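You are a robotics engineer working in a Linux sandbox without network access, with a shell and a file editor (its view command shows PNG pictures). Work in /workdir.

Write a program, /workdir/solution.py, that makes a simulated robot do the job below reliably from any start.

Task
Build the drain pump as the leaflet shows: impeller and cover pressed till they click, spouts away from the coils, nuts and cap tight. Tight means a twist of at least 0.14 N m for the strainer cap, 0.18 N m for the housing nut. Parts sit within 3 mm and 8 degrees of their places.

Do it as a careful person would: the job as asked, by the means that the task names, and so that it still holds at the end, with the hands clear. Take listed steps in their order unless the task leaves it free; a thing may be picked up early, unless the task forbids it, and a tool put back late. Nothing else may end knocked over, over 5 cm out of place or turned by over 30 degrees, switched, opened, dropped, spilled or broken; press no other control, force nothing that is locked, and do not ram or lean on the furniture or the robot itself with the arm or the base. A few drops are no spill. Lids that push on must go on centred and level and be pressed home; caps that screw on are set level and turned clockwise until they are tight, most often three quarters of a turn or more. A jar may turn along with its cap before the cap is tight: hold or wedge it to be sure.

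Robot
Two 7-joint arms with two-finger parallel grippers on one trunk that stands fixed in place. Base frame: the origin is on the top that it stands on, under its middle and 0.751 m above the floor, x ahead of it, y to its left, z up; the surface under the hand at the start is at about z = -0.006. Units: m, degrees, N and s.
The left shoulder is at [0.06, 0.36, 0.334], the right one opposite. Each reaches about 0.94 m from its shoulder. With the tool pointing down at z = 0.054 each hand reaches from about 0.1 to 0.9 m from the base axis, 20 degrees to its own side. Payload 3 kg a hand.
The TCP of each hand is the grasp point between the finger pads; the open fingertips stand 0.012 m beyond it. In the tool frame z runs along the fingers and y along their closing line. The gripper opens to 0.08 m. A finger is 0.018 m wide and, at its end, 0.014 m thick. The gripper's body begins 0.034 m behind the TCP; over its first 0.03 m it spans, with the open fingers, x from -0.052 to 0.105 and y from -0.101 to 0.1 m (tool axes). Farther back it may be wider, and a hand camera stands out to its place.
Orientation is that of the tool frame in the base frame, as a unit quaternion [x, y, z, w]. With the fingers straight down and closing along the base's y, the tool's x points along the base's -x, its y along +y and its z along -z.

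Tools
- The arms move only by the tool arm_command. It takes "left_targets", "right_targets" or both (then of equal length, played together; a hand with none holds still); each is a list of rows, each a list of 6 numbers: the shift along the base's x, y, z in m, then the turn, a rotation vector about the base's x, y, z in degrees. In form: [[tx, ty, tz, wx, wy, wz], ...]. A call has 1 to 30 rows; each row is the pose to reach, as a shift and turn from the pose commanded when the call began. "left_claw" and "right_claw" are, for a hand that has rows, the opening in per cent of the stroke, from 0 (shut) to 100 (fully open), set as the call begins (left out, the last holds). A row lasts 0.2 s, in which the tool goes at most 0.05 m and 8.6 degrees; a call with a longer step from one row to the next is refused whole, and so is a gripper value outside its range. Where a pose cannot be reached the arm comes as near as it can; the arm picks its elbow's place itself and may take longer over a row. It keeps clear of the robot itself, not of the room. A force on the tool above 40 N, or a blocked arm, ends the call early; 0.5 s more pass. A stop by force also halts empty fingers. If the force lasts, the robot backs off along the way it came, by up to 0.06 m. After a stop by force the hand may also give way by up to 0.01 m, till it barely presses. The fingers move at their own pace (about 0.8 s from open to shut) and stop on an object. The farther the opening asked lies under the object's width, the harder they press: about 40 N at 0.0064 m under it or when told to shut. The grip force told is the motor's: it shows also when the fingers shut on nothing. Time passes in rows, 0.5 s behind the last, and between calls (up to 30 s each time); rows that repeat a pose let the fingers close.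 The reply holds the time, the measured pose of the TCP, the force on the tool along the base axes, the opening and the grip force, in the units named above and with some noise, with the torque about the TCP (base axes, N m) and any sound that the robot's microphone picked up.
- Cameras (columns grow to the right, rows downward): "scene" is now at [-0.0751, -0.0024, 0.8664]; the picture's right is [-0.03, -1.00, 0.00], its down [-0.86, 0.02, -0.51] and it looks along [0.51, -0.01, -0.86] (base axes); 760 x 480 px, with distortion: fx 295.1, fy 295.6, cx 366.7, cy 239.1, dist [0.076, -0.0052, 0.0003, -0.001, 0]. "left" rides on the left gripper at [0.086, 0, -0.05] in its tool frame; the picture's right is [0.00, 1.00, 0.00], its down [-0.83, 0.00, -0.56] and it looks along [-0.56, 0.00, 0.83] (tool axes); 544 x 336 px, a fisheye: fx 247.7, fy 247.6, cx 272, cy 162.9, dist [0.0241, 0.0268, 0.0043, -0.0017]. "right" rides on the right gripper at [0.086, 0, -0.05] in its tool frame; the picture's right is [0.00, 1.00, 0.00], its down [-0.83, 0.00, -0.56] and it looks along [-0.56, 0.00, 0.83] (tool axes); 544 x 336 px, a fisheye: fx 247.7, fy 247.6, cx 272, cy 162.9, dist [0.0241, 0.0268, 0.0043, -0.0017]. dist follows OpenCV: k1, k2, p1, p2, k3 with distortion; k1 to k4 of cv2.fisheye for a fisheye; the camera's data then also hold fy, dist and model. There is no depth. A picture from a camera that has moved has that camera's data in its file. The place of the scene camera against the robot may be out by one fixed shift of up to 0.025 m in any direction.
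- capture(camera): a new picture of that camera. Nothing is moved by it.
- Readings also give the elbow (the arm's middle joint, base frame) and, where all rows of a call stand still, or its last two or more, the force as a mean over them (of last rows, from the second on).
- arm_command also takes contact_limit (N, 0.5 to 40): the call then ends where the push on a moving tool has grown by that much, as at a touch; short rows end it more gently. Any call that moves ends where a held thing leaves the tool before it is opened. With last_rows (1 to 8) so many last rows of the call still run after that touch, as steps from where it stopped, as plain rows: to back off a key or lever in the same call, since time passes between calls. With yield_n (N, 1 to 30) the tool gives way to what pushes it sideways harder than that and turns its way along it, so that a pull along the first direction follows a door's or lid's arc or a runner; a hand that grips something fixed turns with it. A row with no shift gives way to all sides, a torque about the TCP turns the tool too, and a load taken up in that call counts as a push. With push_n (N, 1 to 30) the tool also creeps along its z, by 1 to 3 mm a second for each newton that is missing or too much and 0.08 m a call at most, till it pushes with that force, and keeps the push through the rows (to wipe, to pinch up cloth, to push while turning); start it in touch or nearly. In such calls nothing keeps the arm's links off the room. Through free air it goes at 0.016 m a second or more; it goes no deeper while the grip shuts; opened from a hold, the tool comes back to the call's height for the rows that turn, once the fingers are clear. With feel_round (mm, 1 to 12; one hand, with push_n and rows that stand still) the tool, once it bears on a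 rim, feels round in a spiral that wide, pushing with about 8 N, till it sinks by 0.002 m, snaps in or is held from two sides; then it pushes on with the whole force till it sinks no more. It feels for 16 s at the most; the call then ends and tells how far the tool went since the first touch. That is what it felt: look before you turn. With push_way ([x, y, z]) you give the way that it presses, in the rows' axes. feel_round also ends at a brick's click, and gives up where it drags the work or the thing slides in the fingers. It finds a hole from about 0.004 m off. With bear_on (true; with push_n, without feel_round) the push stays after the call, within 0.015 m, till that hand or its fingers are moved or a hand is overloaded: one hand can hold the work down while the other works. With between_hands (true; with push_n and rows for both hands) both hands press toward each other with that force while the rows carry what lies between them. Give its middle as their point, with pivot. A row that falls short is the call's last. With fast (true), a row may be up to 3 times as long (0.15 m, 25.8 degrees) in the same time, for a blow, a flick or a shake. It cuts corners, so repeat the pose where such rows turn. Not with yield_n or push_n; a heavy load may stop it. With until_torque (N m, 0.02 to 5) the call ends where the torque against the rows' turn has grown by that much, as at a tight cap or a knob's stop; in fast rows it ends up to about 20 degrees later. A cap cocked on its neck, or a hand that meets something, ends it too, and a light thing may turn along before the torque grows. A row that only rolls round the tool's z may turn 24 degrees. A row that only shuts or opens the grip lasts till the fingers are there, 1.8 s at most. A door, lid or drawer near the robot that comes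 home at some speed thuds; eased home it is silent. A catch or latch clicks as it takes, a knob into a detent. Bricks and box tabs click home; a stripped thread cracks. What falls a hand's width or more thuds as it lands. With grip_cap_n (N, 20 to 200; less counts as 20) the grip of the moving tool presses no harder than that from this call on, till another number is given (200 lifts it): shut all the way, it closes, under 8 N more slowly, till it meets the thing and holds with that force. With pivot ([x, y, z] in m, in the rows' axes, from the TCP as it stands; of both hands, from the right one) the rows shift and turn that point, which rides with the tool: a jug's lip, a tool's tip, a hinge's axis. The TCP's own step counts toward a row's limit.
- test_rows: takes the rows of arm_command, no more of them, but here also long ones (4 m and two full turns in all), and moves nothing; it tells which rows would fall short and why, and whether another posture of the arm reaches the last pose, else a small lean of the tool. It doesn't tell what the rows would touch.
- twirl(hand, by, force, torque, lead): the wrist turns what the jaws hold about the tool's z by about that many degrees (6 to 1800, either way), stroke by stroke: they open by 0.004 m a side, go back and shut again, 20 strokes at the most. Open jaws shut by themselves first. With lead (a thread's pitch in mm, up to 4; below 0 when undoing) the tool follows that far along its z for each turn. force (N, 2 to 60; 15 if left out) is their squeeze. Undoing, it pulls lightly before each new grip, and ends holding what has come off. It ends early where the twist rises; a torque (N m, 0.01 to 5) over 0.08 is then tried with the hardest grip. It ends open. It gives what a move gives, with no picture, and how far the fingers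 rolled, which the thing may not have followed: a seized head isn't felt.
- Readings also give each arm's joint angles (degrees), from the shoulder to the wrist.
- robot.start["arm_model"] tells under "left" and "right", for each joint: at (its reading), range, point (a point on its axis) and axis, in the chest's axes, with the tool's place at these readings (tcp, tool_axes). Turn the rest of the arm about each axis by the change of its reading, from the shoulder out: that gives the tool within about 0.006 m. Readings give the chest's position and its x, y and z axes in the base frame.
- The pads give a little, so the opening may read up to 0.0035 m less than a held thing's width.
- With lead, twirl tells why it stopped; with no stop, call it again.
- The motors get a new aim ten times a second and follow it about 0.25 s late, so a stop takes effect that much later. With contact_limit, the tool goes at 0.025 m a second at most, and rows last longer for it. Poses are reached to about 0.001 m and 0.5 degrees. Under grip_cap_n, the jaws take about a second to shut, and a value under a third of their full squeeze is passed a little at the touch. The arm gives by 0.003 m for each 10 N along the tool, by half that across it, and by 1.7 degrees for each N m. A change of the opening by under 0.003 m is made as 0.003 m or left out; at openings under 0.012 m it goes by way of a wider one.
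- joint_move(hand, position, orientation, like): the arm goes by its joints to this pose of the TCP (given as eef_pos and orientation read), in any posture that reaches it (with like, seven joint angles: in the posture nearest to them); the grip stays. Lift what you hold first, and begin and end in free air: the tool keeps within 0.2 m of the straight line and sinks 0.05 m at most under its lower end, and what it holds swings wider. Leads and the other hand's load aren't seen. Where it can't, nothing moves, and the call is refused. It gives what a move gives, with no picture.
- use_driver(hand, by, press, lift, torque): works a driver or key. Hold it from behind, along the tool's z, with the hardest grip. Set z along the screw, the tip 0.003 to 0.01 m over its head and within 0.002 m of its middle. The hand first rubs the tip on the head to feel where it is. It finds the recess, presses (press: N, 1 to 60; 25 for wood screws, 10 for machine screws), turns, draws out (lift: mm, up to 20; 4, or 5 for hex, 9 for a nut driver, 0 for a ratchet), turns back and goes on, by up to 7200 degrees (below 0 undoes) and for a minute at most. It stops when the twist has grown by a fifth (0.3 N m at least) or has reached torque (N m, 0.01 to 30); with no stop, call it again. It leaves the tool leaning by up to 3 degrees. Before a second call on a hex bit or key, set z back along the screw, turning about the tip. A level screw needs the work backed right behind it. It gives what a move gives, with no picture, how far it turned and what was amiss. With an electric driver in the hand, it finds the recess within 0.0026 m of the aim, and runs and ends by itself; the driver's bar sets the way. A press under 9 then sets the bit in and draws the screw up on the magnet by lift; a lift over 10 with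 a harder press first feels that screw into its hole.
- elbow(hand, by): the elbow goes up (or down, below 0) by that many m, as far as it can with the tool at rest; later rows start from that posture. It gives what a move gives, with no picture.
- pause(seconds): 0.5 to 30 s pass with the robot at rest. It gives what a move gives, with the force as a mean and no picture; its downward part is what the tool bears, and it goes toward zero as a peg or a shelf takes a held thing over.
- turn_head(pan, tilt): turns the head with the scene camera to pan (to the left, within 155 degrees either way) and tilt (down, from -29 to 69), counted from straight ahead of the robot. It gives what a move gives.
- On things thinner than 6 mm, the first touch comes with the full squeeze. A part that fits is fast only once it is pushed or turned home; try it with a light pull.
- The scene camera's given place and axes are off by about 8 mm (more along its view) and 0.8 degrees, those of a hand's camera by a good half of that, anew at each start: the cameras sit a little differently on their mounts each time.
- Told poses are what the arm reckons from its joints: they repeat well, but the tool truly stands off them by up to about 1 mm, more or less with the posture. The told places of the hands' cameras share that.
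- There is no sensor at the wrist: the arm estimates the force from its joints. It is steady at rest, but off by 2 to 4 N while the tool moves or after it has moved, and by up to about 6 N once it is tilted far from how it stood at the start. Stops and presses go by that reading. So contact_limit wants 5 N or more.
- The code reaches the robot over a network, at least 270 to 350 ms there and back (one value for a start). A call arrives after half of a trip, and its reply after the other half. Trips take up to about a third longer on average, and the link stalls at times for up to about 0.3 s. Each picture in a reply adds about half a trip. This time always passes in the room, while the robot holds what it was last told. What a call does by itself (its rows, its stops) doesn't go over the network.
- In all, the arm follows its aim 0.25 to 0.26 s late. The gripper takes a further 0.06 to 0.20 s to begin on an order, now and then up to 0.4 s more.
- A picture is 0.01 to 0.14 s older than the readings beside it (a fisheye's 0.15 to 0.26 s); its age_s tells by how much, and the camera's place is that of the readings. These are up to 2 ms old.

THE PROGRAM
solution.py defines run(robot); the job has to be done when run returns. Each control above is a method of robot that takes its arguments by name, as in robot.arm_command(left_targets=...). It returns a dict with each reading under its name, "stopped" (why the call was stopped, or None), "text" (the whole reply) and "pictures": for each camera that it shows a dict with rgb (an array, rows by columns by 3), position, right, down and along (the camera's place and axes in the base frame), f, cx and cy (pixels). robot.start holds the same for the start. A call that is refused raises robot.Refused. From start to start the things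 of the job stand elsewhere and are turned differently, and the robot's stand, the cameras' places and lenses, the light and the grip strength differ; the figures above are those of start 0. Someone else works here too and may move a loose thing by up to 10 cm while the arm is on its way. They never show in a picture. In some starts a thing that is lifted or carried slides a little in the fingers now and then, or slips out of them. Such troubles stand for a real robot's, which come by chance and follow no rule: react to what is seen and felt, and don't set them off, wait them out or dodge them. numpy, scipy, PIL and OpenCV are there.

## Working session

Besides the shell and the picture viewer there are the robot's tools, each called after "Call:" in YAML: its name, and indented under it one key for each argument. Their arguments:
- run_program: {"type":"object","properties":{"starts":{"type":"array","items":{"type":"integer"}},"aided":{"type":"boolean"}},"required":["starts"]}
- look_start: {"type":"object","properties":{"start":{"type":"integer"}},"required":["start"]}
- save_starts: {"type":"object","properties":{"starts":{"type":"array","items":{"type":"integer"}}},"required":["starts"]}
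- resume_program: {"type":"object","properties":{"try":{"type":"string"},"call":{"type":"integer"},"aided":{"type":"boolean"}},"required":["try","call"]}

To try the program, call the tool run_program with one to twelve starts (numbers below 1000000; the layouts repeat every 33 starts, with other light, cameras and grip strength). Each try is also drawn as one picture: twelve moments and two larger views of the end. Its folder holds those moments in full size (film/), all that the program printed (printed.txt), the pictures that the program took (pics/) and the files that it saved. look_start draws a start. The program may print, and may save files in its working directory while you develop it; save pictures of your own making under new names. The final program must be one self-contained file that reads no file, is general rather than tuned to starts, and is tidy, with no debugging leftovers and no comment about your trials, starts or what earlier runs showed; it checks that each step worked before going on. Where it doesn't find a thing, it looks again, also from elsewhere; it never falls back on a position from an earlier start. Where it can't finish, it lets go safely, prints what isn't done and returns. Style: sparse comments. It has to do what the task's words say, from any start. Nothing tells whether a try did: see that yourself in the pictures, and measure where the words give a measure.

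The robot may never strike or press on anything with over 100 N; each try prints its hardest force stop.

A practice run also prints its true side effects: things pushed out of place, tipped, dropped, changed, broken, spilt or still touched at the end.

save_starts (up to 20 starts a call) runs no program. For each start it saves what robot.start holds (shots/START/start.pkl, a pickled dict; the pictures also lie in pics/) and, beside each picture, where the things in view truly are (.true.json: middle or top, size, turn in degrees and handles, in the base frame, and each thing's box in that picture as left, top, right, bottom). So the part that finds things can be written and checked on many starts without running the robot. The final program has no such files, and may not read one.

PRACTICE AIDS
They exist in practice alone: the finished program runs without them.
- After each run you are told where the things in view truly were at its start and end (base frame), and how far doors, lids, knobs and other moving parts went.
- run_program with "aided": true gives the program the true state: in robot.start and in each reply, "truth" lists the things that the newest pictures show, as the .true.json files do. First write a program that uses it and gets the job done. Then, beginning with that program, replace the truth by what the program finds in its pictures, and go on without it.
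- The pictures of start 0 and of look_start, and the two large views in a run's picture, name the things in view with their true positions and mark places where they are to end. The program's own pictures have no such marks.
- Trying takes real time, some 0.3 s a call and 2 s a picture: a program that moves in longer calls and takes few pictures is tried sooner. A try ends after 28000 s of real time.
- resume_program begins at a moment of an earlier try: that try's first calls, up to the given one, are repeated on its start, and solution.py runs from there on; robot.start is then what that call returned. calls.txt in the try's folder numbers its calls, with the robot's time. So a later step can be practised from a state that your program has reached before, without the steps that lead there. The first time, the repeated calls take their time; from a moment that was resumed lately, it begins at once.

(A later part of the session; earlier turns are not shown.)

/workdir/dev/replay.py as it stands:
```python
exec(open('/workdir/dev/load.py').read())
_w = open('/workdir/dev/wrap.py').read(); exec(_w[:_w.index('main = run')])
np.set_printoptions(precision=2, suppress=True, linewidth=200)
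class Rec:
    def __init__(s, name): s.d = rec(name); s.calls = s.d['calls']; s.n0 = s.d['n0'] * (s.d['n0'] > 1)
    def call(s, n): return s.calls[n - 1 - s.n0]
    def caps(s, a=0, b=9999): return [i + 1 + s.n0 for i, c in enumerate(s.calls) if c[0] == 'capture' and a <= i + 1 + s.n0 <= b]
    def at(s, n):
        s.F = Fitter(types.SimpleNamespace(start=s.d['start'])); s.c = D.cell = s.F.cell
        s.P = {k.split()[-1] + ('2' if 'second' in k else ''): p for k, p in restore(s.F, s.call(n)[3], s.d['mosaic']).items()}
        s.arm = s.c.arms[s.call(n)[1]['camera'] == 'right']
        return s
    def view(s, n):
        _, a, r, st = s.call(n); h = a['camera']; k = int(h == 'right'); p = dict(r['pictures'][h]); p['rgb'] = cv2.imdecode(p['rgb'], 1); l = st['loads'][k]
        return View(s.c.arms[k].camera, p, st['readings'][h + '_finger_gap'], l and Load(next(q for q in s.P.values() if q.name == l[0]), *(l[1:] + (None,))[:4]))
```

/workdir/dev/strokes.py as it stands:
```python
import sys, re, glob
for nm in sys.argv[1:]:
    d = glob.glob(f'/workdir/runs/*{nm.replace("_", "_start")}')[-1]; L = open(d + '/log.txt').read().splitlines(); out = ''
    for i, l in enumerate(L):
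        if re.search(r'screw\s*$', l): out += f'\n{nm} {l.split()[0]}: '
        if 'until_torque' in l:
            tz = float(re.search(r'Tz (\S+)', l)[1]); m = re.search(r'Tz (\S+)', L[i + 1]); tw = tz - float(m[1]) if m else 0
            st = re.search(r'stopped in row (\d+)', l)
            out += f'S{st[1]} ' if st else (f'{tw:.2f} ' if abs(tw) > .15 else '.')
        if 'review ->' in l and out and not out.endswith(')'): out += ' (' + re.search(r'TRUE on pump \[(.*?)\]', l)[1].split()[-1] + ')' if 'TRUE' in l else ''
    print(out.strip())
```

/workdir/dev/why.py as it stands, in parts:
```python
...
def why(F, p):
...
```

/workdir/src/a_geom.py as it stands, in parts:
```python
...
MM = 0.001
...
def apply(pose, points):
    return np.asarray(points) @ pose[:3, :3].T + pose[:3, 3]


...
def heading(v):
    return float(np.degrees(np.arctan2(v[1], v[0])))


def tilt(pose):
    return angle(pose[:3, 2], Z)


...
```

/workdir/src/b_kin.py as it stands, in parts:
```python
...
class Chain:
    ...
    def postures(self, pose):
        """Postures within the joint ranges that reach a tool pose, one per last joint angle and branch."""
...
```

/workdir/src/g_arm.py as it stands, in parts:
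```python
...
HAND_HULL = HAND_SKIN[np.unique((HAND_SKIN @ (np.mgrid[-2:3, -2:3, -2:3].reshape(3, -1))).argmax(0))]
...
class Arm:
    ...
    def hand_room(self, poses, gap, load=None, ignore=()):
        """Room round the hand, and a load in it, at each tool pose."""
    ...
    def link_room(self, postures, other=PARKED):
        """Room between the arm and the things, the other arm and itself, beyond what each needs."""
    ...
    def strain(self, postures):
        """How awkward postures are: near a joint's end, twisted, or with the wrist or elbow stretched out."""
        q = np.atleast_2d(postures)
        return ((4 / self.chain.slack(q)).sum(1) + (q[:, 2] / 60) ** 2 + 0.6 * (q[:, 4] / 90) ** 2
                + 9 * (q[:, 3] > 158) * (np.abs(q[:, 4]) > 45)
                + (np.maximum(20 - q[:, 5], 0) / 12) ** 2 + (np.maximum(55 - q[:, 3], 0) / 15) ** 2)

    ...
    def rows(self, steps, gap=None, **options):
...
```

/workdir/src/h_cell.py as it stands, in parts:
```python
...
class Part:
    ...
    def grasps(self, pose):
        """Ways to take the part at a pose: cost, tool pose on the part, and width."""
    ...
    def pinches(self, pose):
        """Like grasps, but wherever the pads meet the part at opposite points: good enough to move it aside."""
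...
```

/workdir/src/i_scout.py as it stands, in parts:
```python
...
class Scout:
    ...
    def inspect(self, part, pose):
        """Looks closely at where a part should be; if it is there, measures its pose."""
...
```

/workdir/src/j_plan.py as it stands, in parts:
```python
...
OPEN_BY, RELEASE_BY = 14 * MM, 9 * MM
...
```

```bash
cd /workdir; cat dev/lg.py; grep -n -A14 " take $" runs/032_start120/log.txt | cut -c1-230 | head -50; grep -A8 " take $" runs/032_start107/log.txt | grep -E "refine|claw': 0|TROUBLE" | cut -c1-200 | head -50
```

```text
import sys, re, glob
# usage: lg.py run_start from to [mode]   mode: b brief, m moves
d = glob.glob(f'/workdir/runs/*{sys.argv[1].replace("_", "_start")}')[-1]; a, b = int(sys.argv[2]), int(sys.argv[3]); mode = sys.argv[4] if len(sys.argv) > 4 else 'b'
for l in open(d + '/log.txt'):
    m = re.match(r'\s*(\d+)\s+(\d+)s\s+(.*)', l)
    if not m or not a <= int(m[1]) <= b: continue
    t = m[3].strip()
    if mode != 'v' and re.match(r'(see_load|refine|recognise|hover$|let_go$|take$|insert$|follow_pump ->)', t): continue
    if mode == 'b' and re.match(r'\.|check_load|take ->|inspect -> True', t) and 'heard' not in t and 'limit' not in t.split('gap')[-1]: continue
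    if mode == 'm' and t.startswith('.') and '{}' in t and not re.search(r'stopped|heard', t): continue
    t = re.sub(r"stopped in row (\d+) \(\w+ hand\): the force on the tool changed.*?(?=heard|$)", r'TOUCH\1 ', t)
    t = re.sub(r"stopped in row (\d+) \(\w+ hand\): the t(wist|orque).*?(?=heard|$)", r'TORQ\1 ', t)
    t = re.sub(r"(-?\d+\.\d)\d(?=[\s\]])", r'\1', t) if t.startswith('.') and 'torque' not in t else t
    t = re.sub(r"\s+", ' ', t).replace("'", '').replace('contact_limit', 'cl').replace('[ ', '[').replace('left_', '').replace('right_', '').replace(' ]', ']').replace(', ', ' ').replace('. ', ' ')
    print(m[1], re.sub(r' \[\d+\]$', '', t)[:210])
50:  94    197s    take 
51-  95    204s      . l 1 [0. 0. 0. 0. 0. 0.] {'left_claw': 32.5} at [485.5 354.7 107. ] F [0.9, 1.5, 0.9] Tz -0.03 gap 0.0262 0.1 
52-  97    209s      refine take 0.72
53-  98    212s      . l 10 [ -0.59  -0.04 -45.    -0.    -0.    -0.  ] {'contact_limit': 8} at [509.  354.4   7.1] F [-3.3, -0.1, 1.2] Tz 0.11 gap 0.0262 0.0 
54-  99    214s      . l 1 [0. 0. 0. 0. 0. 0.] {'left_claw': 0.0} at [508.9 354.5   7.3] F [-4.2, -0.6, 1.8] Tz 0.12 gap 0.0185 42.0 
55- 100    214s      refine take 0.61
56- 100    214s    take TROUBLE the fingers did not close on it properly
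57- 100    214s    recover 
58- 101    216s      . l 1 [0. 0. 0. 0. 0. 0.] {'left_claw': 34.4} at [508.9 354.5   7.2] F [-4.3, -0.7, 1.6] Tz 0.11 gap 0.0276 0.1 
59- 102    217s      . l 4 [ 0.44  0.05 15.2  -0.18  0.14 -0.06] {'contact_limit': 10} at [508.5 354.7  22.6] F [-3.8, -0.3, -0.7] Tz 0.03 gap 0.0276 0.0 
60- 103    219s      . l 4 [-0.4  0.2 15.4 -0.   0.   0. ] {'contact_limit': 10} at [508.4 354.3  37.6] F [-3.5, 0.0, -0.2] Tz -0.08 gap 0.0276 0.1 
61- 104    220s      . l 4 [-0.1 -0.4 15.  -0.   0.   0. ] {'contact_limit': 10} at [508.8 354.4  52.9] F [-3.2, 0.0, -1.2] Tz 0.07 gap 0.0276 0.1 
62- 111    235s      recognise -> rotor 3 0.72 err [-0.63  0.51 -0.04] tilt 90.0/90 yaw 136.4/-124.0 [2]
63- 111    235s    inspect -> True err [-0.63  0.51 -0.04] tilt 90.0/90 yaw 146.1/-124.0 [15]
64- 111    235s    next_move -> left cost 9.5 lean 132 STAGED [15]
65: 111    235s    take 
66- 112    242s      . l 1 [0. 0. 0. 0. 0. 0.] {'left_claw': 32.5} at [484.4 361.6 108.3] F [-0.4, -1.4, 0.6] Tz -0.08 gap 0.0276 0.0 
67- 114    248s      refine take 0.74
68- 115    252s      . l 10 [ -0.13  -0.12 -45.    -0.    -0.     0.  ] {'contact_limit': 8} at [506.4 350.6   6.9] F [-3.6, -0.9, 2.1] Tz 0.08 gap 0.0276 0.0 
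69- 116    253s      . l 1 [0. 0. 0. 0. 0. 0.] {'left_claw': 0.0} at [506.3 350.7   6.9] F [-3.5, -0.7, 2.1] Tz 0.07 gap 0.0185 41.8 
70- 117    253s      refine take 0.61
71- 117    253s    take TROUBLE the fingers did not close on it properly
72- 117    253s    recover 
73- 118    255s      . l 1 [0. 0. 0. 0. 0. 0.] {'left_claw': 34.4} at [506.3 350.7   6.9] F [-3.7, -1.0, 2.1] Tz 0.09 gap 0.0276 0.1 
74- 119    256s      . l 3 [ 0.45  0.09 14.94  0.17 -0.09 -0.01] {'contact_limit': 10} at [505.8 350.9  22.2] F [-3.2, -1.5, 0.8] Tz 0.11 gap 0.0276 0.1 
75- 120    258s      . l 4 [-0.5  0.2 15.3  0.   0.   0. ] {'contact_limit': 10} at [505.3 350.7  36.6] F [-4.2, -1.3, -1.1] Tz -0.07 gap 0.0276 0.0 
76- 121    260s      . l 3 [-0.5 -0.2 14.4  0.   0.   0. ] {'contact_limit': 10} at [505.6 350.5  51.5] F [-3.9, -1.1, -1.0] Tz -0.02 gap 0.0276 0.0 
77- 127    275s      recognise -> rotor 3 0.66 err [-0.56  1.   -0.09] tilt 90.2/90 yaw 145.2/-123.0 [4]
78- 127    275s    inspect -> True err [-0.56  1.   -0.09] tilt 90.2/90 yaw 146.9/-123.0 [16]
79- 127    275s    next_move -> left cost 8.9 lean 132 STAGED [12]
80: 127    275s    take 
81- 128    282s      . l 1 [0. 0. 0. 0. 0. 0.] {'left_claw': 32.5} at [491.1 345.5 108.7] F [0.9, -0.5, -0.2] Tz 0.01 gap 0.0276 0.0 
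82- 130    287s      refine take 0.76
83- 131    291s      . l 10 [ -0.08  -0.32 -45.    -0.    -0.     0.  ] {'contact_limit': 8} at [505.9 351.1   6.8] F [-4.3, 0.0, 1.8] Tz 0.16 gap 0.0276 0.1 
84- 132    292s      . l 1 [0. 0. 0. 0. 0. 0.] {'left_claw': 0.0} at [505.8 351.1   7. ] F [-4.2, -0.1, 2.0] Tz 0.15 gap 0.0185 41.9 
85- 133    292s      refine take 0.60
86- 133    292s    take TROUBLE the fingers did not close on it properly
87- 133    292s    recover 
88- 134    294s      . l 1 [0. 0. 0. 0. 0. 0.] {'left_claw': 34.4} at [505.8 351.1   6.9] F [-4.3, 0.0, 1.8] Tz 0.17 gap 0.0276 0.1 
89- 135    296s      . l 4 [-0.26  0.13 15.02  0.    0.08 -0.1 ] {'contact_limit': 10} at [505.8 351.   21.8] F [-4.0, -1.7, -1.5] Tz 0.12 gap 0.0276 0.1 
90- 136    297s      . l 3 [ 0.  -0.1 14.9  0.  -0.  -0. ] {'contact_limit': 10} at [505.  351.2  36.7] F [-2.7, -0.3, -2.9] Tz 0.03 gap 0.0276 0.0 
91- 137    299s      . l 3 [-0.8  0.2 14.9  0.  -0.  -0. ] {'contact_limit': 10} at [505.3 351.1  51.5] F [-3.5, -0.1, -1.8] Tz 0.13 gap 0.0276 0.1 
92- 144    313s      recognise -> rotor 3 0.74 err [-0.36  1.1  -0.01] tilt 90.0/90 yaw -27.3/-123.0 [4]
93- 144    313s    inspect -> True err [-0.36  1.1  -0.01] tilt 90.0/90 yaw -32.9/-123.0 [16]
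94- 144    313s    next_move -> left cost 9.3 lean 132 STAGED [20]
95: 144    313s    take 
96- 145    320s      . l 1 [0. 0. 0. 0. 0. 0.] {'left_claw': 32.5} at [481.2 358.6 107.6] F [1.0, -0.3, 0.9] Tz 0.1 gap 0.0276 0.0 
97- 147    326s      refine take 0.70
98- 148    330s      . l 10 [ -0.28  -0.65 -45.    -0.    -0.    -0.  ] {'contact_limit': 8} at [505.9 350.3   6.3] F [-3.6, -1.2, 3.0] Tz 0.12 gap 0.0276 0.1 
99- 149    331s      . l 1 [0. 0. 0. 0. 0. 0.] {'left_claw': 0.0} at [505.8 350.3   6.5] F [-3.5, -1.4, 3.2] Tz 0.12 gap 0.0185 41.9 
 112    271s      refine take 0.50
 114    276s      . r 1 [0. 0. 0. 0. 0. 0.] {'right_claw': 0.0} at [154.2 217.9  14.3] F [0.1, 1.2, 0.5] Tz 0.1 gap 0.019 27.6 
 162    378s      refine take 0.58
 162    378s    take TROUBLE it is no longer where it was
 173    404s      refine take 0.62
 175    408s      . r 1 [0. 0. 0. 0. 0. 0.] {'right_claw': 0.0} at [153.  -22.7  13.5] F [1.1, 1.1, 2.3] Tz -0.01 gap 0.019 28.0 
 176    408s      refine take 0.44
 176    408s    take TROUBLE the fingers did not close on it properly
 191    441s      refine take 0.64
 193    445s      . r 1 [0. 0. 0. 0. 0. 0.] {'right_claw': 0.0} at [151.  -20.8  16.5] F [2.0, 1.2, 2.5] Tz 0.02 gap 0.0187 27.9 
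 194    445s      refine take 0.45
 194    445s    take TROUBLE the fingers did not close on it properly
 209    474s      refine take 0.60
 211    478s      . r 1 [0. 0. 0. 0. 0. 0.] {'right_claw': 0.0} at [149.2 -17.1  14.4] F [1.0, 1.3, 0.5] Tz 0.12 gap 0.0189 28.3 
 212    478s      refine take 0.39
 212    478s    take TROUBLE the fingers did not close on it properly
 232    525s      refine take 0.50
 234    530s      . l 1 [0. 0. 0. 0. 0. 0.] {'left_claw': 0.0} at [152.2 -23.1  13.2] F [1.2, -0.8, 0.1] Tz -0.12 gap 0.019 27.8 
 235    530s      refine take 0.61
 235    530s    take TROUBLE the fingers did not close on it properly
 255    575s      refine take 0.56
 257    580s      . l 1 [0. 0. 0. 0. 0. 0.] {'left_claw': 0.0} at [152.3 -23.   14.3] F [-0.3, -0.9, 0.9] Tz -0.03 gap 0.0189 27.8 
 258    580s      refine take 0.59
 258    580s    take TROUBLE the fingers did not close on it properly
 280    629s      refine take 0.58
 282    634s      . l 1 [0. 0. 0. 0. 0. 0.] {'left_claw': 0.0} at [151.3 -23.1  15. ] F [0.8, -1.7, 1.3] Tz -0.17 gap 0.0189 28.2 
 283    634s      refine take 0.55
 305    689s      refine take 0.57
 305    689s    take TROUBLE it is no longer where it was
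 316    714s      refine take 0.63
 318    719s      . r 1 [0. 0. 0. 0. 0. 0.] {'right_claw': 0.0} at [150.7 -19.8  14.7] F [1.4, 0.0, 0.8] Tz 0.1 gap 0.019 27.9 
 319    719s      refine take 0.48
 319    719s    take TROUBLE the fingers did not close on it properly
 334    751s      refine take 0.64
 336    756s      . r 1 [0. 0. 0. 0. 0. 0.] {'right_claw': 0.0} at [151.9 -19.9  15.1] F [0.5, 0.2, 1.0] Tz 0.12 gap 0.0189 27.5 
 337    756s      refine take 0.55
 337    756s    take TROUBLE the fingers did not close on it properly
```

```bash
cd /workdir; python dev/lg.py 032_125 200 345 | cut -c1-170; cat > dev/why2.py <<'E'
__name__ = 'y'
exec(open('/workdir/dev/why.py').read())
def at(nm, n, key):
    R = Rec(nm); caps = R.caps(0, n)[-3:]; R.at(caps[-1]); p = R.P[key]; V = [R.view(k) for k in caps]
    R.F.scout.look_at = lambda *a, **k: V[:]; R.F.scout.inspect(p, p.pose)
    return R, p
if len(sys.argv) > 3:
    R, p = at(sys.argv[1], int(sys.argv[2]), sys.argv[3]); why(R.F, p)
E
python dev/why2.py 032_125 398 nut
```

```text
206 review -> 0.8 err [0.71 -0.3 1.52] tilt 0.9/0 yaw 107.4/-73.0 TRUE on pump [-0.55 0.53 74.] home 74 tilt 0 yaw -165.0
206 install -> DONE impeller TRUE on pump [-0.55 0.53 74.] home 74 tilt 0 yaw -165.0
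206 install ======== seal
212 next_move -> left cost 2.6 lean 12 direct
225 sink -> -0.6
233 review -> 5.3 err [0.25 -0.29 1.25] tilt 5.6/6 yaw 92.1/1.0 TRUE on pump [-1.61 -1.44 62.5] home 60 tilt 6 yaw -91.0
233 nudge
246 review -> 2.5 err [-0.21 -0.26 1.45] tilt 1.3/1 yaw 92.0/2.0 TRUE on pump [-0.55 0.53 61.5] home 60 tilt 1 yaw -90.0
246 install -> DONE seal TRUE on pump [-0.55 0.53 61.5] home 60 tilt 1 yaw -90.0
246 install ======== housing
256 next_move -> left cost 2.7 lean 24 direct
282 sink -> 24.0
284 insert TROUBLE it was stopped above its place
284 recover
286 set_down
299 next_move -> left cost 1.3 lean 0 direct
315 sink -> 0.1
321 review -> -0.3 err [0.06 -0.23 0.55] tilt 0.2/0 yaw 92.1/92.0 TRUE on pump [0.05 0.52 60.] home 60 tilt 0 yaw 0.0
321 install -> DONE housing TRUE on pump [0.05 0.52 60.] home 60 tilt 0 yaw 0.0
321 install ======== first housing nut
330 inspect -> False
343 next_move TROUBLE no arm can take it
343 recover
first housing nut [ 151.59 -468.87   -4.69] axis [0. 0. 1.] near: [('T', 55), ('T', 1), ('T', 13), ('Png nut', 54), ('Per cap', 68)]
   left {'ik': 192, 'hand': 573, 'link': 3, 'table': 144} []
   right {'strain': 170, 'hand': 573, 'ik': 8, 'link': 15, 'path': 2, 'table': 144} []
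```

```bash
cd /workdir; cat > /tmp/t.py <<'E'
exec(open('/workdir/dev/why2.py').read())
R, p = at('032_125', 398, 'nut'); a = R.c.arms[1]; rows = []
for kind, G, play in (('g', p.grasps(p.pose), OPEN_BY), ('p', p.pinches(p.pose), RELEASE_BY)):
  for cost, g, w in G:
    t = p.pose @ g
    if apply(t, HAND_HULL)[:, 2].min() < R.c.table + 3 * MM or a.hand_room(t, w + play)[0] < .8 * MM: continue
    Q = a.chain.postures(t)
    if not len(Q): continue
    s, r = a.strain(Q), a.link_room(Q)
    k = np.argmin(s + 100 * (r < 0) - 300 * np.minimum(r, 0))
    rows.append((s[k] + 100 * (r[k] < 0)- 300 * min(r[k], 0), kind, round(180 - tilt(t)), round(heading(t[:3, 2])), round(heading(t[:3,1])), r[k] / MM, Q[k]))
for r in sorted(rows, key=lambda r: r[0])[:25]: print(*r)
print(a.chain.low, a.chain.high)
E
python /tmp/t.py; python dev/lg.py 032_125 270 286 m | cut -c1-220
```

```text
3.2917232616507173 g 36 105 -165 29.927496042181964 [  -2.1    16.04  -43.31  172.06   44.62   39.65 -198.  ]
3.525879780052276 g 36 105 -165 29.927498217734758 [   0.6    15.94  -45.9   172.21   44.69   40.29 -198.  ]
11.848088464071902 g 18 105 -165 3.613069189414772 [ -55.53   26.67  -11.91  157.35 -151.29  -16.34  -21.  ]
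12.025268645188103 g 18 105 -165 3.6130716203073563 [ -54.97   26.26  -12.45  157.52 -151.26  -16.67  -21.  ]
12.426521917282216 g 18 120 -150 6.642144216361695 [ -42.75   27.4   -18.89  156.75 -151.22  -17.35  -30.  ]
12.443085990654698 g 36 90 180 7.842589888669204 [   6.85   21.23  -53.76  171.6    60.24   46.91 -201.  ]
12.55328233284781 g 18 135 -135 0.4631056674583439 [-61.19  27.66  20.98 156.65 151.28 -17.5   33.  ]
12.610081976980851 g 18 120 -150 6.642146420036715 [ -43.55   26.92  -17.48  156.56 -153.64  -17.49  -27.  ]
12.624623387377994 g 36 90 180 7.842589731471381 [   9.36   21.52  -56.06  171.75   60.38   47.78 -201.  ]
12.732387151305936 g 18 135 -135 0.4631086172451476 [-60.41  27.16  19.6  156.46 153.72 -17.63  30.  ]
14.798032990933727 g 24 165 -105 2.881304059827325 [-35.53  30.52   6.82 153.67 154.39 -21.41  12.  ]
14.973067879318975 g 24 165 -105 2.881306580922796 [-35.88  30.11   7.15 153.84 154.36 -21.7   12.  ]
15.59649786033751 g 24 105 -165 12.152179558556158 [ -56.12   30.94  -10.17  152.64 -156.21  -22.47  -15.  ]
15.772606794309745 g 24 105 -165 12.152181895019043 [ -55.76   30.54  -10.51  152.81 -156.2   -22.75  -15.  ]
15.82543356638632 g 30 135 -135 2.4879469182825518 [   7.38  -94.42 -117.94  170.42  -96.44  111.02 -132.  ]
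15.917529163146455 g 24 150 -120 3.6792152977088985 [-48.69  31.21  12.82 152.36 155.97 -22.98  18.  ]
16.02177912326453 g 30 135 -135 1.529722004551981 [   6.94  -95.14 -117.71  170.57  -96.32  111.9  -132.  ]
16.097541100192057 g 24 150 -120 3.6792180483745383 [-49.07  30.82  13.2  152.53 155.96 -23.26  18.  ]
16.34551154847463 g 24 120 -150 12.968430392402905 [ -41.94   31.83  -17.83  152.02 -155.43  -23.67  -24.  ]
16.49853558536374 g 24 135 -135 7.195857292044194 [-62.5   32.17  20.17 151.94 155.25 -23.85  27.  ]
16.531289412909935 g 24 120 -150 12.968433474094514 [ -41.52   31.46  -18.25  152.19 -155.44  -23.94  -24.  ]
16.686608405152505 g 24 135 -135 7.19586023483415 [-62.94  31.81  20.61 152.11 155.27 -24.13  27.  ]
18.293097946664812 g 30 90 180 3.712607011605362 [ -69.18   34.59   -4.92  150.19 -155.42  -26.6    -9.  ]
18.478888487601807 g 30 90 180 3.7126068485438255 [ -70.94   34.19   -2.7   150.07 -157.95  -26.51   -6.  ]
18.926583963998848 g 30 165 -105 8.656306990096507 [-34.36  34.78   5.59 149.38 157.44 -27.19   9.  ]
[-164.  -99. -164.    6. -164.  -33. -209.] [164.  99. 164. 174. 164. 179. 119.]
271 take -> err [0.38 -0.6 0.1] tilt 0.1/0 yaw -126.5/-126.0
277 check_load -> err [0.9 -0.77 2.2] tilt 0.9/2 yaw 89.8/88.0
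278  l 5 [1.4 -1 -21.3 0.5 0.6 2.1] {cl: 8} at [-1.6 -1.3 166.8] F [-0.7 -0.2 -1.5] Tz 0.0 gap 0.0467 31.9
279  l 2 [0 0 -8 0 -0 0.] {cl: 8} at [-1.1 -1.8 161.0] F [-0.6 -0.3 4.2] Tz -0.0 gap 0.0467 31.6
280 check_load -> err [2.47 -1.85 3.38] tilt 2.6/1 yaw 92.2/91.0
281  l 1 [0.4 1 0.2 0.4 2.5 -0.0] {cl: 6} at [-0.6 -3.1 160.8] F [-1.2 0.4 2.4] Tz 0.1 gap 0.0467 31.0
282  l 5 [0 0 -7.5 -0 0 0.] {cl: 6} at [-0.3 -2.9 161.1] F [0.0 0.8 1.0] Tz 0.1 gap 0.0467 31.8 TOUCH2 
282 sink -> 24.0
283  l 2 [-0.9 -0.1 7.4 0.6 0.2 -0.3] {cl: 8} at [-0.7 -1.1 168.1] F [-0.5 0.3 -1.1] Tz 0.2 gap 0.0467 31.7
284  l 2 [0 0 -8 -0 -0 -0.] {cl: 8} at [-0.9 -1.4 162.9] F [0.9 0.3 0.1] Tz 0.2 gap 0.0467 31.6 TOUCH2 
284 insert TROUBLE it was stopped above its place
284 recover
285  l 3 [0 0 15 0 0 0.] {cl: 10} at [-0.8 -1.0 177.7] F [-0.1 0.2 -1.4] Tz 0.0 gap 0.0467 31.9
286  l 3 [-0.4 0 14.8 0 0 0.] {cl: 10} at [-0.6 -0.8 192.5] F [-2.1 0.4 -1.3] Tz -0.0 gap 0.0467 32.0
286 set_down
```

```bash
cd /workdir; for s in 112 104 131 103 117 108 126 118 100; do echo $s $(grep DONE runs/032_start$s/log.txt | sed -E 's/.*DONE .* (\w+) TRUE on pump \[ *([-0-9.]+) +([-0-9.]+) +([-0-9.]+) *\] home [0-9.]+ tilt ([0-9]+).*/\1 \4\/\5/; s/.*DONE (\w+) TRUE on pump \[ *([-0-9.]+) +([-0-9.]+) +([-0-9.]+) *\] home [0-9.]+ tilt ([0-9]+).*/\1 \4\/\5/'); done; python dev/strokes.py 032_112 032_104 032_131 032_103 032_117 032_108 032_126 032_118 032_100 | cut -c1-250; grep -n TROUBLE runs/032_start{131,126,118,100,104}/log.txt | cut -c1-150
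```

```text
112 rotor 20./0 bearing 60./0 impeller 74./0 seal 60.5/3 housing 60./0 nut 66.17/0 nut 66.17/0 strainer 101./0 cap 125.5/0 cover 44./0
104 rotor 20./0 bearing 60./3 impeller 74./0 seal 61.5/5 housing 60./0 nut 66.17/0 nut 66.17/0 strainer 101./0 cap 125.5/0 cover 44./0
131 rotor 20./0 bearing 62./4 impeller 74./0 seal 60.5/0 housing 60./0 nut 66.17/0 nut 66.17/0 strainer 101./0 cap 126.5/0 cover 44./0
103 rotor 20./0 bearing 60./0 impeller 74./0 seal 63.5/6 housing 60./0 nut 66.17/0 nut 66.17/0 strainer 101./0 cap 126.5/0 cover 44./0
117 rotor 20./0 bearing 60./0 impeller 74./0 seal 60.5/2 housing 60./0 nut 66.17/0 nut 66.17/0 strainer 101./0 cap 126.5/0 cover 44./0
108 rotor 20./0 bearing 62./0 impeller 74./1 seal 60.5/2 housing 60./0 nut 66.17/0 nut 66.17/0 strainer 101./0 cap 125.5/0 cover 44./0
126 rotor 20./0 bearing 60./0 impeller 75./0 seal 61.5/2 housing 60./0 nut 66.17/0 nut 66.17/0 strainer 101./0 cap 126.5/0 cover 45./0
118 rotor 20./0 bearing 61./0 impeller 74./0 seal 60.5/0 housing 60./0 nut 66.17/0 nut 66.17/0 strainer 101./0 cap 126.5/0 cover 44./0
100 rotor 20./0 bearing 60./0 impeller 75./0 seal 62.5/3 housing 60./0 nut 66.17/0 nut 66.17/0 strainer 101./0 cap 126.5/0 cover 45./0
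032_112 286: .......0.17 .0.26 0.22 ...........-0.15 .........0.18 0.18 ..S3 S6 S6 S6  (66.17)
032_112 474: ...-0.17 ........................0.15 ......S7 S7 S8 0.33 S4  (66.17)
032_112 618: 0.17 ....0.33 S3 S4 S4 S4  (125.5)
032_104 388: -0.18 ...S7 ..........-0.31 -0.25 .......0.20 .....0.17 ..S7 0.20 ..0.18 S3 S4 0.25 S3 S8  (66.17)
032_104 521: .....0.21 .....-0.16 .........-0.17 .............S7 S4 S4 S8  (66.17)
032_104 670: .....S23 S4 S6 S4  (125.5)
032_131 295: ............0.16 .........-0.16 ........0.22 ...........S5 S4 S3 S4  (66.17)
032_131 507: .....................0.18 ............0.17 .............0.22 ......................0.28 S3 S8 S8 S8  (66.17)
032_131 789: .....S23 S5 S5 S3  (126.5)
032_103 291: ....0.21 S5 ..0.16 ..0.16 .0.31 .0.28 ..-0.18 -0.16 ..-0.18 .0.16 .....-0.17 ......0.18 S4 .S7 .S3 S3 S3  (66.17)
032_103 428: ......0.24 ......0.20 .-0.17 .......S4 0.25 0.19 S7 0.17 ...-0.15 .....0.21 S6 S7 S7 0.25 S4  (66.17)
032_103 589: 0.23 S13 ..0.28 .0.32 .S6 .S24 S4 S4  (126.5)
032_117 319: ..............0.15 S6 ..0.16 .S7 ....0.22 .0.21 .0.16 .....0.22 S6 .S7 S4 S4  (66.17)
032_117 437:  (72.17)....S7 ...0.18 0.20 S6 ....-0.24 ..-0.15 .-0.22 ..-0.24 0.16 S5 ..0.15 ....-0.20 .....S5 S8 S8 S8  (66.17)
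032_117 600: .....0.35 S3 S3 S4 S4  (126.5)
032_108 328: ...0.21 S5 -0.18 ....-0.20 .0.15 .......-0.18 .....0.15 ....-0.17 .-0.25 .........-0.25 ......-0.23 ...0.24 S4 S6 S6 S8  (66.17)
032_108 494: ..................-0.17 .-0.16 ...-0.19 .-0.23 -0.17 ......-0.30 ....-0.23 .-0.20 ....-0.15 ..0.20 ...............0.19 0.29 ...0.16 ..S3 S4 S8 S8  (66.17)
032_108 735: 0.15 ..0.22 .S8 S6 0.18 S13 S4  (125.5)
032_126 371: ..S7 ........-0.28 .0.22 .............-0.19 ......0.20 ..S4 S4 S3 S4  (66.17)
032_126 500:  (72.17).............0.17 ........-0.22 .............S4 S3 S4 S3  (66.17)
032_126 668: ..0.17 ..S22 0.17 S3 S4 S4  (126.5)
032_118 329: .-0.17 0.19 .............S6 .-0.18 ..0.20 .....0.30 .......S4 .0.27 S6 .-0.30 ..S4 S4 S4 S3  (66.17)
032_118 515: .0.17 ...0.22 .....0.21 0.16 ....-0.29 -0.28 ...-0.15 0.38 0.20 ..-0.24 0.18 .......S7 S4 S8 .S3  (66.17)
032_118 704: 0.25 S8 .0.16 0.27 .0.22 0.19 S17 S4 S4 S3  (126.5)
032_100 347: ..S4 ...0.19 ..0.22 -0.16 .....-0.17 ...-0.26 0.17 ....-0.27 ..........S6 S3 S4 S8  (66.17)
032_100 483: ..............-0.17 ...................-0.17 0.21 S4 S4 S5 S4  (66.17)
032_100 636:  (132.5).....S23 S7 S3 S4  (126.5)
runs/032_start131/log.txt:421: 430    918s    take TROUBLE lifting it was stopped
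runs/032_start126/log.txt:214: 233    522s      hover TROUBLE its place is out of reach with this grasp
runs/032_start126/log.txt:215: 233    522s    insert TROUBLE its place is out of reach with this grasp
runs/032_start100/log.txt:232: 237    478s        check_load TROUBLE it does not sit in the fingers as it did
runs/032_start100/log.txt:233: 237    478s      hover TROUBLE it does not sit in the fingers as it did
runs/032_start100/log.txt:234: 237    478s    set_down TROUBLE it does not sit in the fingers as it did
runs/032_start104/log.txt:61:  99    223s    take TROUBLE the fingers did not close on it properly
runs/032_start104/log.txt:79: 124    277s    take TROUBLE the fingers did not close on it properly
runs/032_start104/log.txt:94: 146    326s    take TROUBLE it is no longer where it was
```

```bash
cd /workdir; for s in 112 104 131 103 117 108 126 118 100 125; do echo "== $s"; awk '/======== seal/{f=1} /======== housing/{f=0} f' runs/032_start$s/log.txt | grep -E "review ->|nudge|TROUBLE" | sed -E 's/ +/ /g; s/yaw [-0-9.\/]+//g; s/home 60//' | cut -c1-130; done
```

```text
== 112
 208 416s review -> 3.3 err [-0.51 0.98 0.83] tilt 2.6/3  TRUE on pump [-0.05 -1.1 60.5 ]  tilt 3  [7]
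 208 416s nudge 
 219 438s review -> 2.5 err [-0.22 0.79 0.38] tilt 1.9/3  TRUE on pump [-0.05 -1.1 60.5 ]  tilt 3  [7]
== 104
 325 687s review -> 3.0 err [ 0.98 -0.4 -0.24] tilt 2.8/5  TRUE on pump [-1.04 0.88 61.5 ]  tilt 5  [5]
== 131
 219 434s review -> -0.4 err [-0.19 0.45 -1.03] tilt 1.6/0  TRUE on pump [-0.71 -0.48 60.5 ]  tilt 0  [5]
== 103
 220 431s review -> 2.0 err [-0.34 0.85 -2.07] tilt 2.4/6  TRUE on pump [-2.56 -0.4 63.5 ]  tilt 6  [9]
== 117
 241 509s review -> 7.0 err [-0.66 0.57 1.78] tilt 5.8/6  TRUE on pump [ 2.43 0.69 62.5 ]  tilt 6  [7]
 241 509s nudge 
 252 534s review -> 3.2 err [-0.53 0.56 1.71] tilt 2.0/2  TRUE on pump [ 1.03 0.5 60.5 ]  tilt 2  [8]
== 108
 233 468s review -> 1.6 err [-0.89 -0.09 1.04] tilt 2.0/2  TRUE on pump [ 0.75 -0.36 60.5 ]  tilt 2  [6]
== 126
 233 522s hover TROUBLE its place is out of reach with this grasp
 233 522s insert TROUBLE its place is out of reach with this grasp
 273 602s review -> 0.2 err [ 0.17 0.67 -0.28] tilt 1.5/2  TRUE on pump [-0.86 -0.16 61.5 ]  tilt 2  [7]
== 118
 259 508s review -> 0.8 err [ 0.03 -0.46 0.03] tilt 2.0/0  TRUE on pump [-0.33 -0.42 60.5 ]  tilt 0  [7]
== 100
 210 410s review -> 17.4 err [-0.75 0.03 -1.46] tilt 5.6/31  TRUE on pump [-1.45 -1.78 76.5 ]  tilt 31  [8]
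 210 410s nudge 
 221 431s review -> None err [-0.24 -0.57 0.07] tilt 30.7/31  TRUE on pump [-1.45 -1.78 76.5 ]  tilt 31  [7]
 237 478s check_load TROUBLE it does not sit in the fingers as it did
 237 478s hover TROUBLE it does not sit in the fingers as it did
 237 478s set_down TROUBLE it does not sit in the fingers as it did
 266 529s review -> 4.7 err [0.32 0.24 0.33] tilt 4.7/6  TRUE on pump [-0.59 2.25 62.5 ]  tilt 6  [9]
 266 529s nudge 
 277 552s review -> 2.7 err [-0.21 0.52 0.23] tilt 0.4/3  TRUE on pump [-0.57 0.02 62.5 ]  tilt 3  [7]
== 125
 233 455s review -> 5.3 err [ 0.25 -0.29 1.25] tilt 5.6/6  TRUE on pump [-1.61 -1.44 62.5 ]  tilt 6  [7]
 233 455s nudge 
 246 480s review -> 2.5 err [-0.21 -0.26 1.45] tilt 1.3/1  TRUE on pump [-0.55 0.53 61.5 ]  tilt 1  [7]
```

```bash
cd /workdir; python dev/lg.py 032_131 424 440 m | cut -c1-200; python dev/lg.py 032_126 220 236 v | cut -c1-200;  for s in 112 104 131 103 117 108 126 118 100 125; do echo "== $s"; awk '/======== bearing/{f=1} /======== impeller/{f=0} f' runs/032_start$s/log.txt | grep -E "review ->|press|TROUBLE" | sed -E 's/ +/ /g; s/yaw [-0-9.\/]+//g; s/home 60//' | cut -c1-130; done
```

```text
424  r 1 [0 0 0 0 0 0.] {claw: 48.8} at [180.5 2 72.1] F [-1.1 1.0 1.0] Tz 0.1 gap 0.0385 0.1
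427  r 10 [1.3 0.0 -45 0 0 0.] {cl: 8} at [142.5 -55.6 16.1] F [-0.1 -0.5 1.8] Tz -0.0 gap 0.0385 0.0
428  r 1 [0 0 0 0 0 0.] {claw: 0.0} at [142.6 -55.8 16.] F [-0.3 -0.5 2.1] Tz -0.0 gap 0.0247 26.0
430  r 5 [-1.3 -0.0 45 -0 -0 -0.] {} at [140.5 -56.5 61.1] F [1.0 -0.1 1.3] Tz -0.1 gap 0.0 20.3 stopped in row 5 (right hand): the held thing left the tool; the commanded pose is now the measured one
430 take TROUBLE lifting it was stopped
430 recover
431  r 1 [0 0 0 0 0 0.] {claw: 11.3} at [140.5 -56.4 60.9] F [1.0 -0.1 1.5] Tz -0.1 gap 0.0101 0.0
220  r 11 [129.5 -176.9 183.1 -8.5 -16.7 -4.3] {} at [377.6 247 289.8] F [-0.3 -0.6 -1.0] Tz 0.1 gap 0.0 24.0
227 refine take 0.62
228  l 10 [0.5 1.2 -45 0 0 0.] {cl: 8} at [225.5 443.6 21.6] F [-1.0 2.0 0.0] Tz 0.1 gap 0.0201 0.0
229  l 1 [0 0 0 0 0 0.] {claw: 0.0} at [225.5 443.6 21.5] F [-1.3 1.3 0.4] Tz 0.1 gap 0.0043 31.1
230 refine take 0.36
230 see_load -> 0.36 err [2.46 1 -3.18] tilt 0.7/2 yaw -0.1/-22.0
231  l 5 [-0.5 -1.2 45 -0 -0 -0.] {} at [224.4 443 66.6] F [-0.1 0.9 -0.5] Tz 0.0 gap 0.0043 31.0
231 take -> err [1.39 1.08 -1.5] tilt 0.1/2 yaw -0.1/-22.0
231 insert
231 hover
233 see_load -> 0.45 err [1.58 -1.42 -3.91] tilt 0.6/2 yaw -93.4/-116.0
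233 see_load -> 0.43 err [1.54 -1.51 -4.26] tilt 10.8/2 yaw -94.0/-116.0
233 see_load -> 0.80 err [0.97 0.16 2.54] tilt 0.4/2 yaw -93.4/-116.0
233 see_load -> 0.76 err [0.96 0.19 2.3] tilt 4.2/2 yaw -93.5/-116.0
233 see_load -> 0.43 err [0.31 0.52 -0.42] tilt 9.1/2 yaw -93.8/-116.0
233 check_load -> err [1.33 0.01 3.8] tilt 1.0/2 yaw -93.4/-116.0
233 refine follow_pump 0.77
233 follow_pump -> 1 pump err [1.77 -0.28 1.68 -0.4]
233 hover TROUBLE its place is out of reach with this grasp
233 insert TROUBLE its place is out of reach with this grasp
233 recover
233 set_down
233 hover
235 see_load -> 0.84 err [0.71 1.04 2.53] tilt 10.6/10 yaw -105.4/-127.0
235 see_load -> 0.84 err [0.65 1.06 2.68] tilt 10.4/10 yaw -105.4/-127.0
235 see_load -> 0.84 err [0.71 1.04 2.51] tilt 10.6/10 yaw -105.4/-127.0
235 see_load -> 0.81 err [0.76 1.07 2.4] tilt 11.9/10 yaw -105.5/-127.0
235 see_load -> 0.83 err [0.63 1.06 2.64] tilt 9.1/10 yaw -105.3/-127.0
235 check_load -> err [0.81 0.99 3.67] tilt 10.9/10 yaw -105.5/-127.0
236  l 9 [0 -0 -40 0 0 -0.] {cl: 6} at [369.4 108.9 19.3] F [0.9 1.7 0.4] Tz 0.0 gap 0.0043 31.2
== 112
 145 294s review -> 0.6 err [ 0.07 0.22 -0.34] tilt 0.7/0  TRUE on pump [-0.76 0.13 60. ]  tilt 0  [8]
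== 104
 254 549s review -> 1.3 err [-0.15 -0.5 0.58] tilt 0.9/3  TRUE on pump [-1.04 0.88 60. ]  tilt 3  [5]
== 131
 137 273s review -> 1.3 err [-0.17 0.7 -0.97] tilt 3.2/4  TRUE on pump [-0.71 -0.48 62. ]  tilt 4  [8]
== 103
 130 258s review -> 3.0 err [0.53 0.21 0.31] tilt 0.7/0  TRUE on pump [-0.77 0.48 63. ]  tilt 0  [10]
 130 258s press 
 140 281s review -> 0.1 err [ 0.39 -0.01 0.54] tilt 0.5/0  TRUE on pump [-0.77 0.48 60. ]  tilt 0  [10]
== 117
 126 287s take TROUBLE it is no longer where it was
 169 367s review -> -0.0 err [-0.3 0.05 -0.22] tilt 0.4/0  TRUE on pump [-0.37 0.3 60. ]  tilt 0  [9]
== 108
 149 301s review -> 1.2 err [-1.42 -0.7 -0.35] tilt 1.1/0  TRUE on pump [ 0.75 -0.36 62. ]  tilt 0  [9]
== 126
 163 372s review -> -0.2 err [0.35 0.87 1.1 ] tilt 1.3/0  TRUE on pump [-0.55 -1.11 60. ]  tilt 0  [7]
== 118
 152 300s review -> 3.6 err [ 0.32 -0.27 1.03] tilt 0.9/0  TRUE on pump [-0.77 0.48 63. ]  tilt 0  [8]
 152 300s press 
 162 319s review -> 2.7 err [0.46 0.09 0.14] tilt 0.9/0  TRUE on pump [-0.77 0.48 63. ]  tilt 0  [8]
 166 325s review -> 2.3 err [ 0.37 0.08 -0.15] tilt 0.6/0  TRUE on pump [-0.77 0.48 63. ]  tilt 0  [8]
 166 325s press 
 176 344s review -> 1.0 err [0.98 0.07 0.48] tilt 0.8/0  TRUE on pump [-0.33 -0.42 61. ]  tilt 0  [8]
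== 100
 142 281s review -> 0.5 err [0.05 0.87 0.56] tilt 0.6/0  TRUE on pump [-0.57 0.02 60. ]  tilt 0  [6]
== 125
 150 301s review -> 3.1 err [-0.02 -0.46 0.84] tilt 1.1/1  TRUE on pump [-0.55 0.53 63. ]  tilt 1  [10]
 150 301s press 
 160 323s review -> 1.3 err [ 0.48 -0.72 1.18] tilt 0.7/0  TRUE on pump [-0.55 0.53 61. ]  tilt 0  [7]
```

```bash
cd /workdir; cat > dev/track.py <<'E'
exec(open('/workdir/dev/replay.py').read())
R = Rec(sys.argv[1]); last = {}
for i, c in enumerate(R.calls):
    if not isinstance(c[2], dict) or not int(sys.argv[3]) <= i + 1 <= int(sys.argv[4]): continue
    for t in c[2].get('truth') or []:
        if sys.argv[2] in t['name'] and 'board' not in t['name']:
            k = (tuple(t['centre']), t['tilt'])
            if k not in last: print(i + 1, round(c[2]['time']), t['centre'], t['yaw'], t['tilt'], end=' | ')
            last[k] = 1
print()
E
python dev/track.py 032_107 rotor 0 200; python dev/lg.py 032_107 100 135 m | cut -c1-180; python dev/track.py 032_104 rotor 0 230; python dev/lg.py 032_104 146 225 m | cut -c1-180
```

```text
1 1 [0.124, 0.217, 0.007] -93.0 90 | 114 276 [0.123, 0.218, 0.007] -92.0 90 | 116 279 [0.122, 0.216, 0.052] -92.0 90 | 113  r 10 [1.3 1.6 -45 0 0 -0.] {cl: 8} at [154.2 218 14.2] F [-0.2 1.0 0.4] Tz 0.1 gap 0.0289 0.0
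114  r 1 [0 0 0 0 0 0.] {claw: 0.0} at [154.2 217.9 14.3] F [0.1 1.2 0.5] Tz 0.1 gap 0.019 27.6
116 take -> err [31.34 0.09 -0.63] tilt 90.7/90 yaw 176.0/-92.0
116 set_down
119 check_load -> err [21.68 22.25 0.89] tilt 90.4/90 yaw -155.4/-46.0
120  r 9 [0.9 0.1 -43.0 -0.3 0.3 -0.1] {cl: 6} at [180.4 0.4 16.2] F [1.2 0.6 0.4] Tz -0.0 gap 0.019 27.5
121  r 4 [0 0 -6 0 0 -0.] {cl: 6} at [180.7 0.4 13.6] F [2.4 0.9 0.2] Tz -0.0 gap 0.019 27.8 TOUCH4 
122  r 1 [0 0 0 0 0 0.] {claw: 36.1} at [180.7 0.4 13.5] F [2.3 1.0 -0.1] Tz -0.0 gap 0.0291 0.0
134 inspect -> False
1 1 [0.132, 0.034, 0.004] -81.0 90 | 145 326 [0.095, -0.005, 0.005] -58.0 90 | 179 410 [0.095, -0.004, 0.005] -59.0 90 | 181 412 [0.103, -0.013, 0.048] -59.0 90 | 183 414 [0.104, -0.013, 0.103] -59.0 90 | 185 417 [0.226, 0.03, 0.057] -14.0 90 | 187 421 [0.226, 0.03, 0.017] -13.0 90 | 188 422 [0.226, 0.03, 0.013] -13.0 90 | 189 424 [0.223, 0.03, 0.013] -13.0 90 | 212 464 [0.223, 0.031, 0.058] -12.0 90 | 213 466 [0.223, 0.031, 0.153] -12.0 90 | 214 472 [0.361, -0.15, 0.122] -117.0 1 | 216 474 [0.361, -0.151, 0.101] -117.0 1 | 217 476 [0.361, -0.15, 0.094] -117.0 1 | 218 477 [0.361, -0.151, 0.092] -117.0 1 | 219 478 [0.36, -0.151, 0.085] -117.0 1 | 220 482 [0.361, -0.15, 0.052] -118.0 1 | 221 483 [0.361, -0.15, 0.048] -117.0 0 | 
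146 take TROUBLE it is no longer where it was
146 recover
154 inspect -> False
171 inspect -> True err [-0.3 -0.15 -0.38] tilt 89.7/90 yaw -148.2/-58.0
171 next_move -> left cost 7.4 lean 97 STAGED
172  l 1 [0 0 0 0 0 0.] {claw: 94.2} at [137.9 -88 49.2] F [-1.3 -1.0 -0.3] Tz -0.2 gap 0.0754 0.0
178  l 10 [-8.3 8.3 -43.4 0 -0 0.] {cl: 8} at [96 -3.5 11.8] F [-0.6 -1.2 0.4] Tz -0.1 gap 0.0754 0.0
179  l 1 [0 0 0 0 0 0.] {claw: 0.0} at [96.1 -3.5 11.9] F [-0.6 -1.2 0.3] Tz -0.1 gap 0.0653 25.0
181 take -> err [0.46 -0.45 -0.05] tilt 89.8/90 yaw -172.4/-59.0
181 set_down
186 check_load -> err [-1.45 0.52 0.06] tilt 89.8/90 yaw -78.4/-14.0
187  l 9 [0.9 -0.3 -40.0 0.0 -0.2 0.5] {cl: 6} at [225.8 30.6 24.7] F [-0.7 -0.3 0.4] Tz -0.0 gap 0.0653 24.6
188  l 4 [0 0 -6 -0 0 -0.] {cl: 6} at [226.2 30.4 20.] F [-1.3 0.5 4.5] Tz 0.0 gap 0.0653 25.1
189  l 1 [0 0 0 0 0 0.] {claw: 94.2} at [226.1 30.4 20.] F [-1.0 -0.5 0.6] Tz 0.0 gap 0.0754 0.1
200 inspect -> True err [-0.03 0.04 -0.39] tilt 89.8/90 yaw -103.3/-13.0
200 next_move -> left cost 6.5 lean 36 direct
201  l 1 [0 0 0 0 0 0.] {claw: 32.5} at [221.1 15.3 115.4] F [-0.2 -0.7 0.1] Tz -0.0 gap 0.0259 0.1
209  l 10 [-0.2 -0.4 -45 0 -0 -0.] {cl: 8} at [218.3 9.2 19.5] F [0.5 -0.2 -2.0] Tz -0.1 gap 0.0259 0.1
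210  l 1 [0 0 0 0 0 0.] {claw: 0.0} at [218.3 9.2 19.7] F [0.7 -0.3 -1.8] Tz -0.1 gap 0.0109 24.5
212 take -> err [-0.02 -1.76 -0.08] tilt 89.7/90 yaw -116.0/-12.0
215 check_load -> err [-0.55 -0.56 0.53] tilt 0.4/1 yaw 119.4/-117.0
216  l 5 [-0.0 -0.4 -20 -0 -0 0.1] {cl: 8} at [2.9 5.9 128.1] F [-0.8 -0.8 -1.7] Tz -0.1 gap 0.0109 25.0
217  l 2 [0 0 -8 -0 -0 -0.] {cl: 8} at [2.7 6.0 121.2] F [-1.4 -1.4 -0.5] Tz -0.2 gap 0.0109 25.7
218  l 1 [0 0 -1.5 -0 -0 -0.] {cl: 6} at [2.8 5.8 119.7] F [-1.3 -1.0 -0.4] Tz -0.1 gap 0.0109 24.5
219  l 5 [0 0 -7.5 -0 -0 -0.] {cl: 6} at [3.2 5.9 112.5] F [-1.6 -1.4 -0.6] Tz -0.1 gap 0.0109 24.5
220  l 11 [0 0 -33 -0 -0 -0.] {cl: 6} at [3.0 6.0 79.1] F [-0.5 -0.6 -1.4] Tz 0.0 gap 0.0109 24.8
220 sink -> 0.2
221  l 1 [0 0 0 0 0 0.] {claw: 26.2} at [3.0 6.0 79.2] F [-0.4 -0.5 -0.8] Tz 0.0 gap 0.0208 0.0Traceback (most recent call last):
  File "/workdir/dev/track.py", line 8, in <module>
    if k not in last: print(i + 1, round(c[2]['time']), t['centre'], t['yaw'], t['tilt'], end=' | ')
                                         ~~~~^^^^^^^^
KeyError: 'time'
```

```bash
cd /workdir; sed -i "s/round(c\[2\]\['time'\]), //" dev/track.py; grep -E "recognise -> rotor|next_move" runs/032_start107/log.txt | sed -E 's/ +/ /g' | cut -c1-120 | awk '$7>0.4 || /next_move/'; python dev/track.py 032_107 rotor 116 200
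```

```text
 85 163s recognise -> rotor 3 0.50 err [-117.25 -403.11 22.71] tilt 8.0/90 yaw -0.0/-93.0 [4]
 85 163s recognise -> rotor 3 0.61 err [29.09 -1.33 1.75] tilt 90.1/90 yaw 173.6/-93.0 [1]
 98 212s recognise -> rotor 3 0.49 err [29.18 -1.08 -0.18] tilt 90.9/90 yaw 179.0/-93.0 [2]
 98 212s next_move -> right cost 5.0 lean 61 STAGED [181]
 134 308s recognise -> rotor 3 0.44 err [20.94 22.57 3.77] tilt 89.0/90 yaw 42.2/-47.0 [4]
 145 327s recognise -> rotor 3 0.60 err [0.06 2.08 0.01] tilt 93.2/90 yaw 46.7/-47.0 [1]
 145 327s recognise -> rotor 3 0.60 err [-0.1 1.9 -0.05] tilt 93.1/90 yaw 46.7/-47.0 [1]
 145 327s recognise -> rotor 3 0.44 err [-115.6 48.63 27.2 ] tilt 175.4/90 yaw -179.9/-47.0 [1]
 145 327s recognise -> rotor 1 0.54 err [181.83 153.87 -0.23] tilt 88.9/90 yaw -71.7/-47.0 [1]
 155 355s recognise -> rotor 3 0.60 err [-0.02 0.44 0.89] tilt 91.3/90 yaw 45.6/-47.0 [2]
 155 355s next_move -> right cost 5.7 lean 138 STAGED [19]
 169 387s recognise -> rotor 3 0.58 err [-2.55 1.25 -0.12] tilt 90.1/90 yaw 132.9/-47.0 [1]
 169 387s next_move -> right cost 6.9 lean 132 STAGED [14]
 187 423s recognise -> rotor 3 0.61 err [-2.05 1.03 1.23] tilt 89.3/90 yaw -53.2/-49.0 [1]
 187 423s next_move -> right cost 7.0 lean 132 STAGED [21]
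 206 460s recognise -> rotor 3 0.63 err [-2.08 1.42 -0.55] tilt 89.7/90 yaw -141.7/-50.0 [1]
 206 460s next_move -> right cost 7.4 lean 138 STAGED [10]
 222 491s recognise -> rotor 3 0.58 err [-0.64 2.66 -0.7 ] tilt 88.1/90 yaw -140.3/-51.0 [1]
 222 491s next_move -> left cost 8.4 lean 138 STAGED [16]
 249 552s recognise -> rotor 3 0.64 err [0.22 0.13 0.34] tilt 91.3/90 yaw 37.2/-52.0 [1]
 249 552s next_move -> left cost 7.7 lean 138 STAGED [9]
 272 602s recognise -> rotor 3 0.62 err [0.27 0. 0.64] tilt 90.8/90 yaw 37.0/-52.0 [1]
 272 602s next_move -> left cost 9.1 lean 132 STAGED [12]
 296 655s recognise -> rotor 3 0.62 err [0.1 0.36 0.13] tilt 90.2/90 yaw -51.2/-52.0 [1]
 296 655s next_move -> right cost 6.7 lean 138 STAGED [11]
 312 698s recognise -> rotor 3 0.54 err [-2. 1.14 0.58] tilt 89.9/90 yaw -138.8/-52.0 [1]
 312 698s next_move -> right cost 7.1 lean 132 STAGED [10]
 330 734s recognise -> rotor 3 0.57 err [-1.63 1.02 0.55] tilt 90.9/90 yaw -49.5/-54.0 [1]
 330 734s next_move -> right cost 6.9 lean 132 STAGED [10]
116 [0.122, 0.216, 0.052] -92.0 90 | 117 [0.122, 0.216, 0.053] -92.0 90 | 118 [0.158, -0.022, 0.054] -46.0 89 | 119 [0.158, -0.022, 0.054] -46.0 90 | 120 [0.158, -0.022, 0.011] -46.0 89 | 121 [0.159, -0.022, 0.008] -46.0 89 | 122 [0.159, -0.022, 0.007] -47.0 90 | 175 [0.158, -0.02, 0.008] -49.0 90 | 177 [0.156, -0.019, 0.008] -49.0 90 | 193 [0.156, -0.018, 0.008] -50.0 90 | 195 [0.154, -0.016, 0.008] -50.0 90 | 
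```

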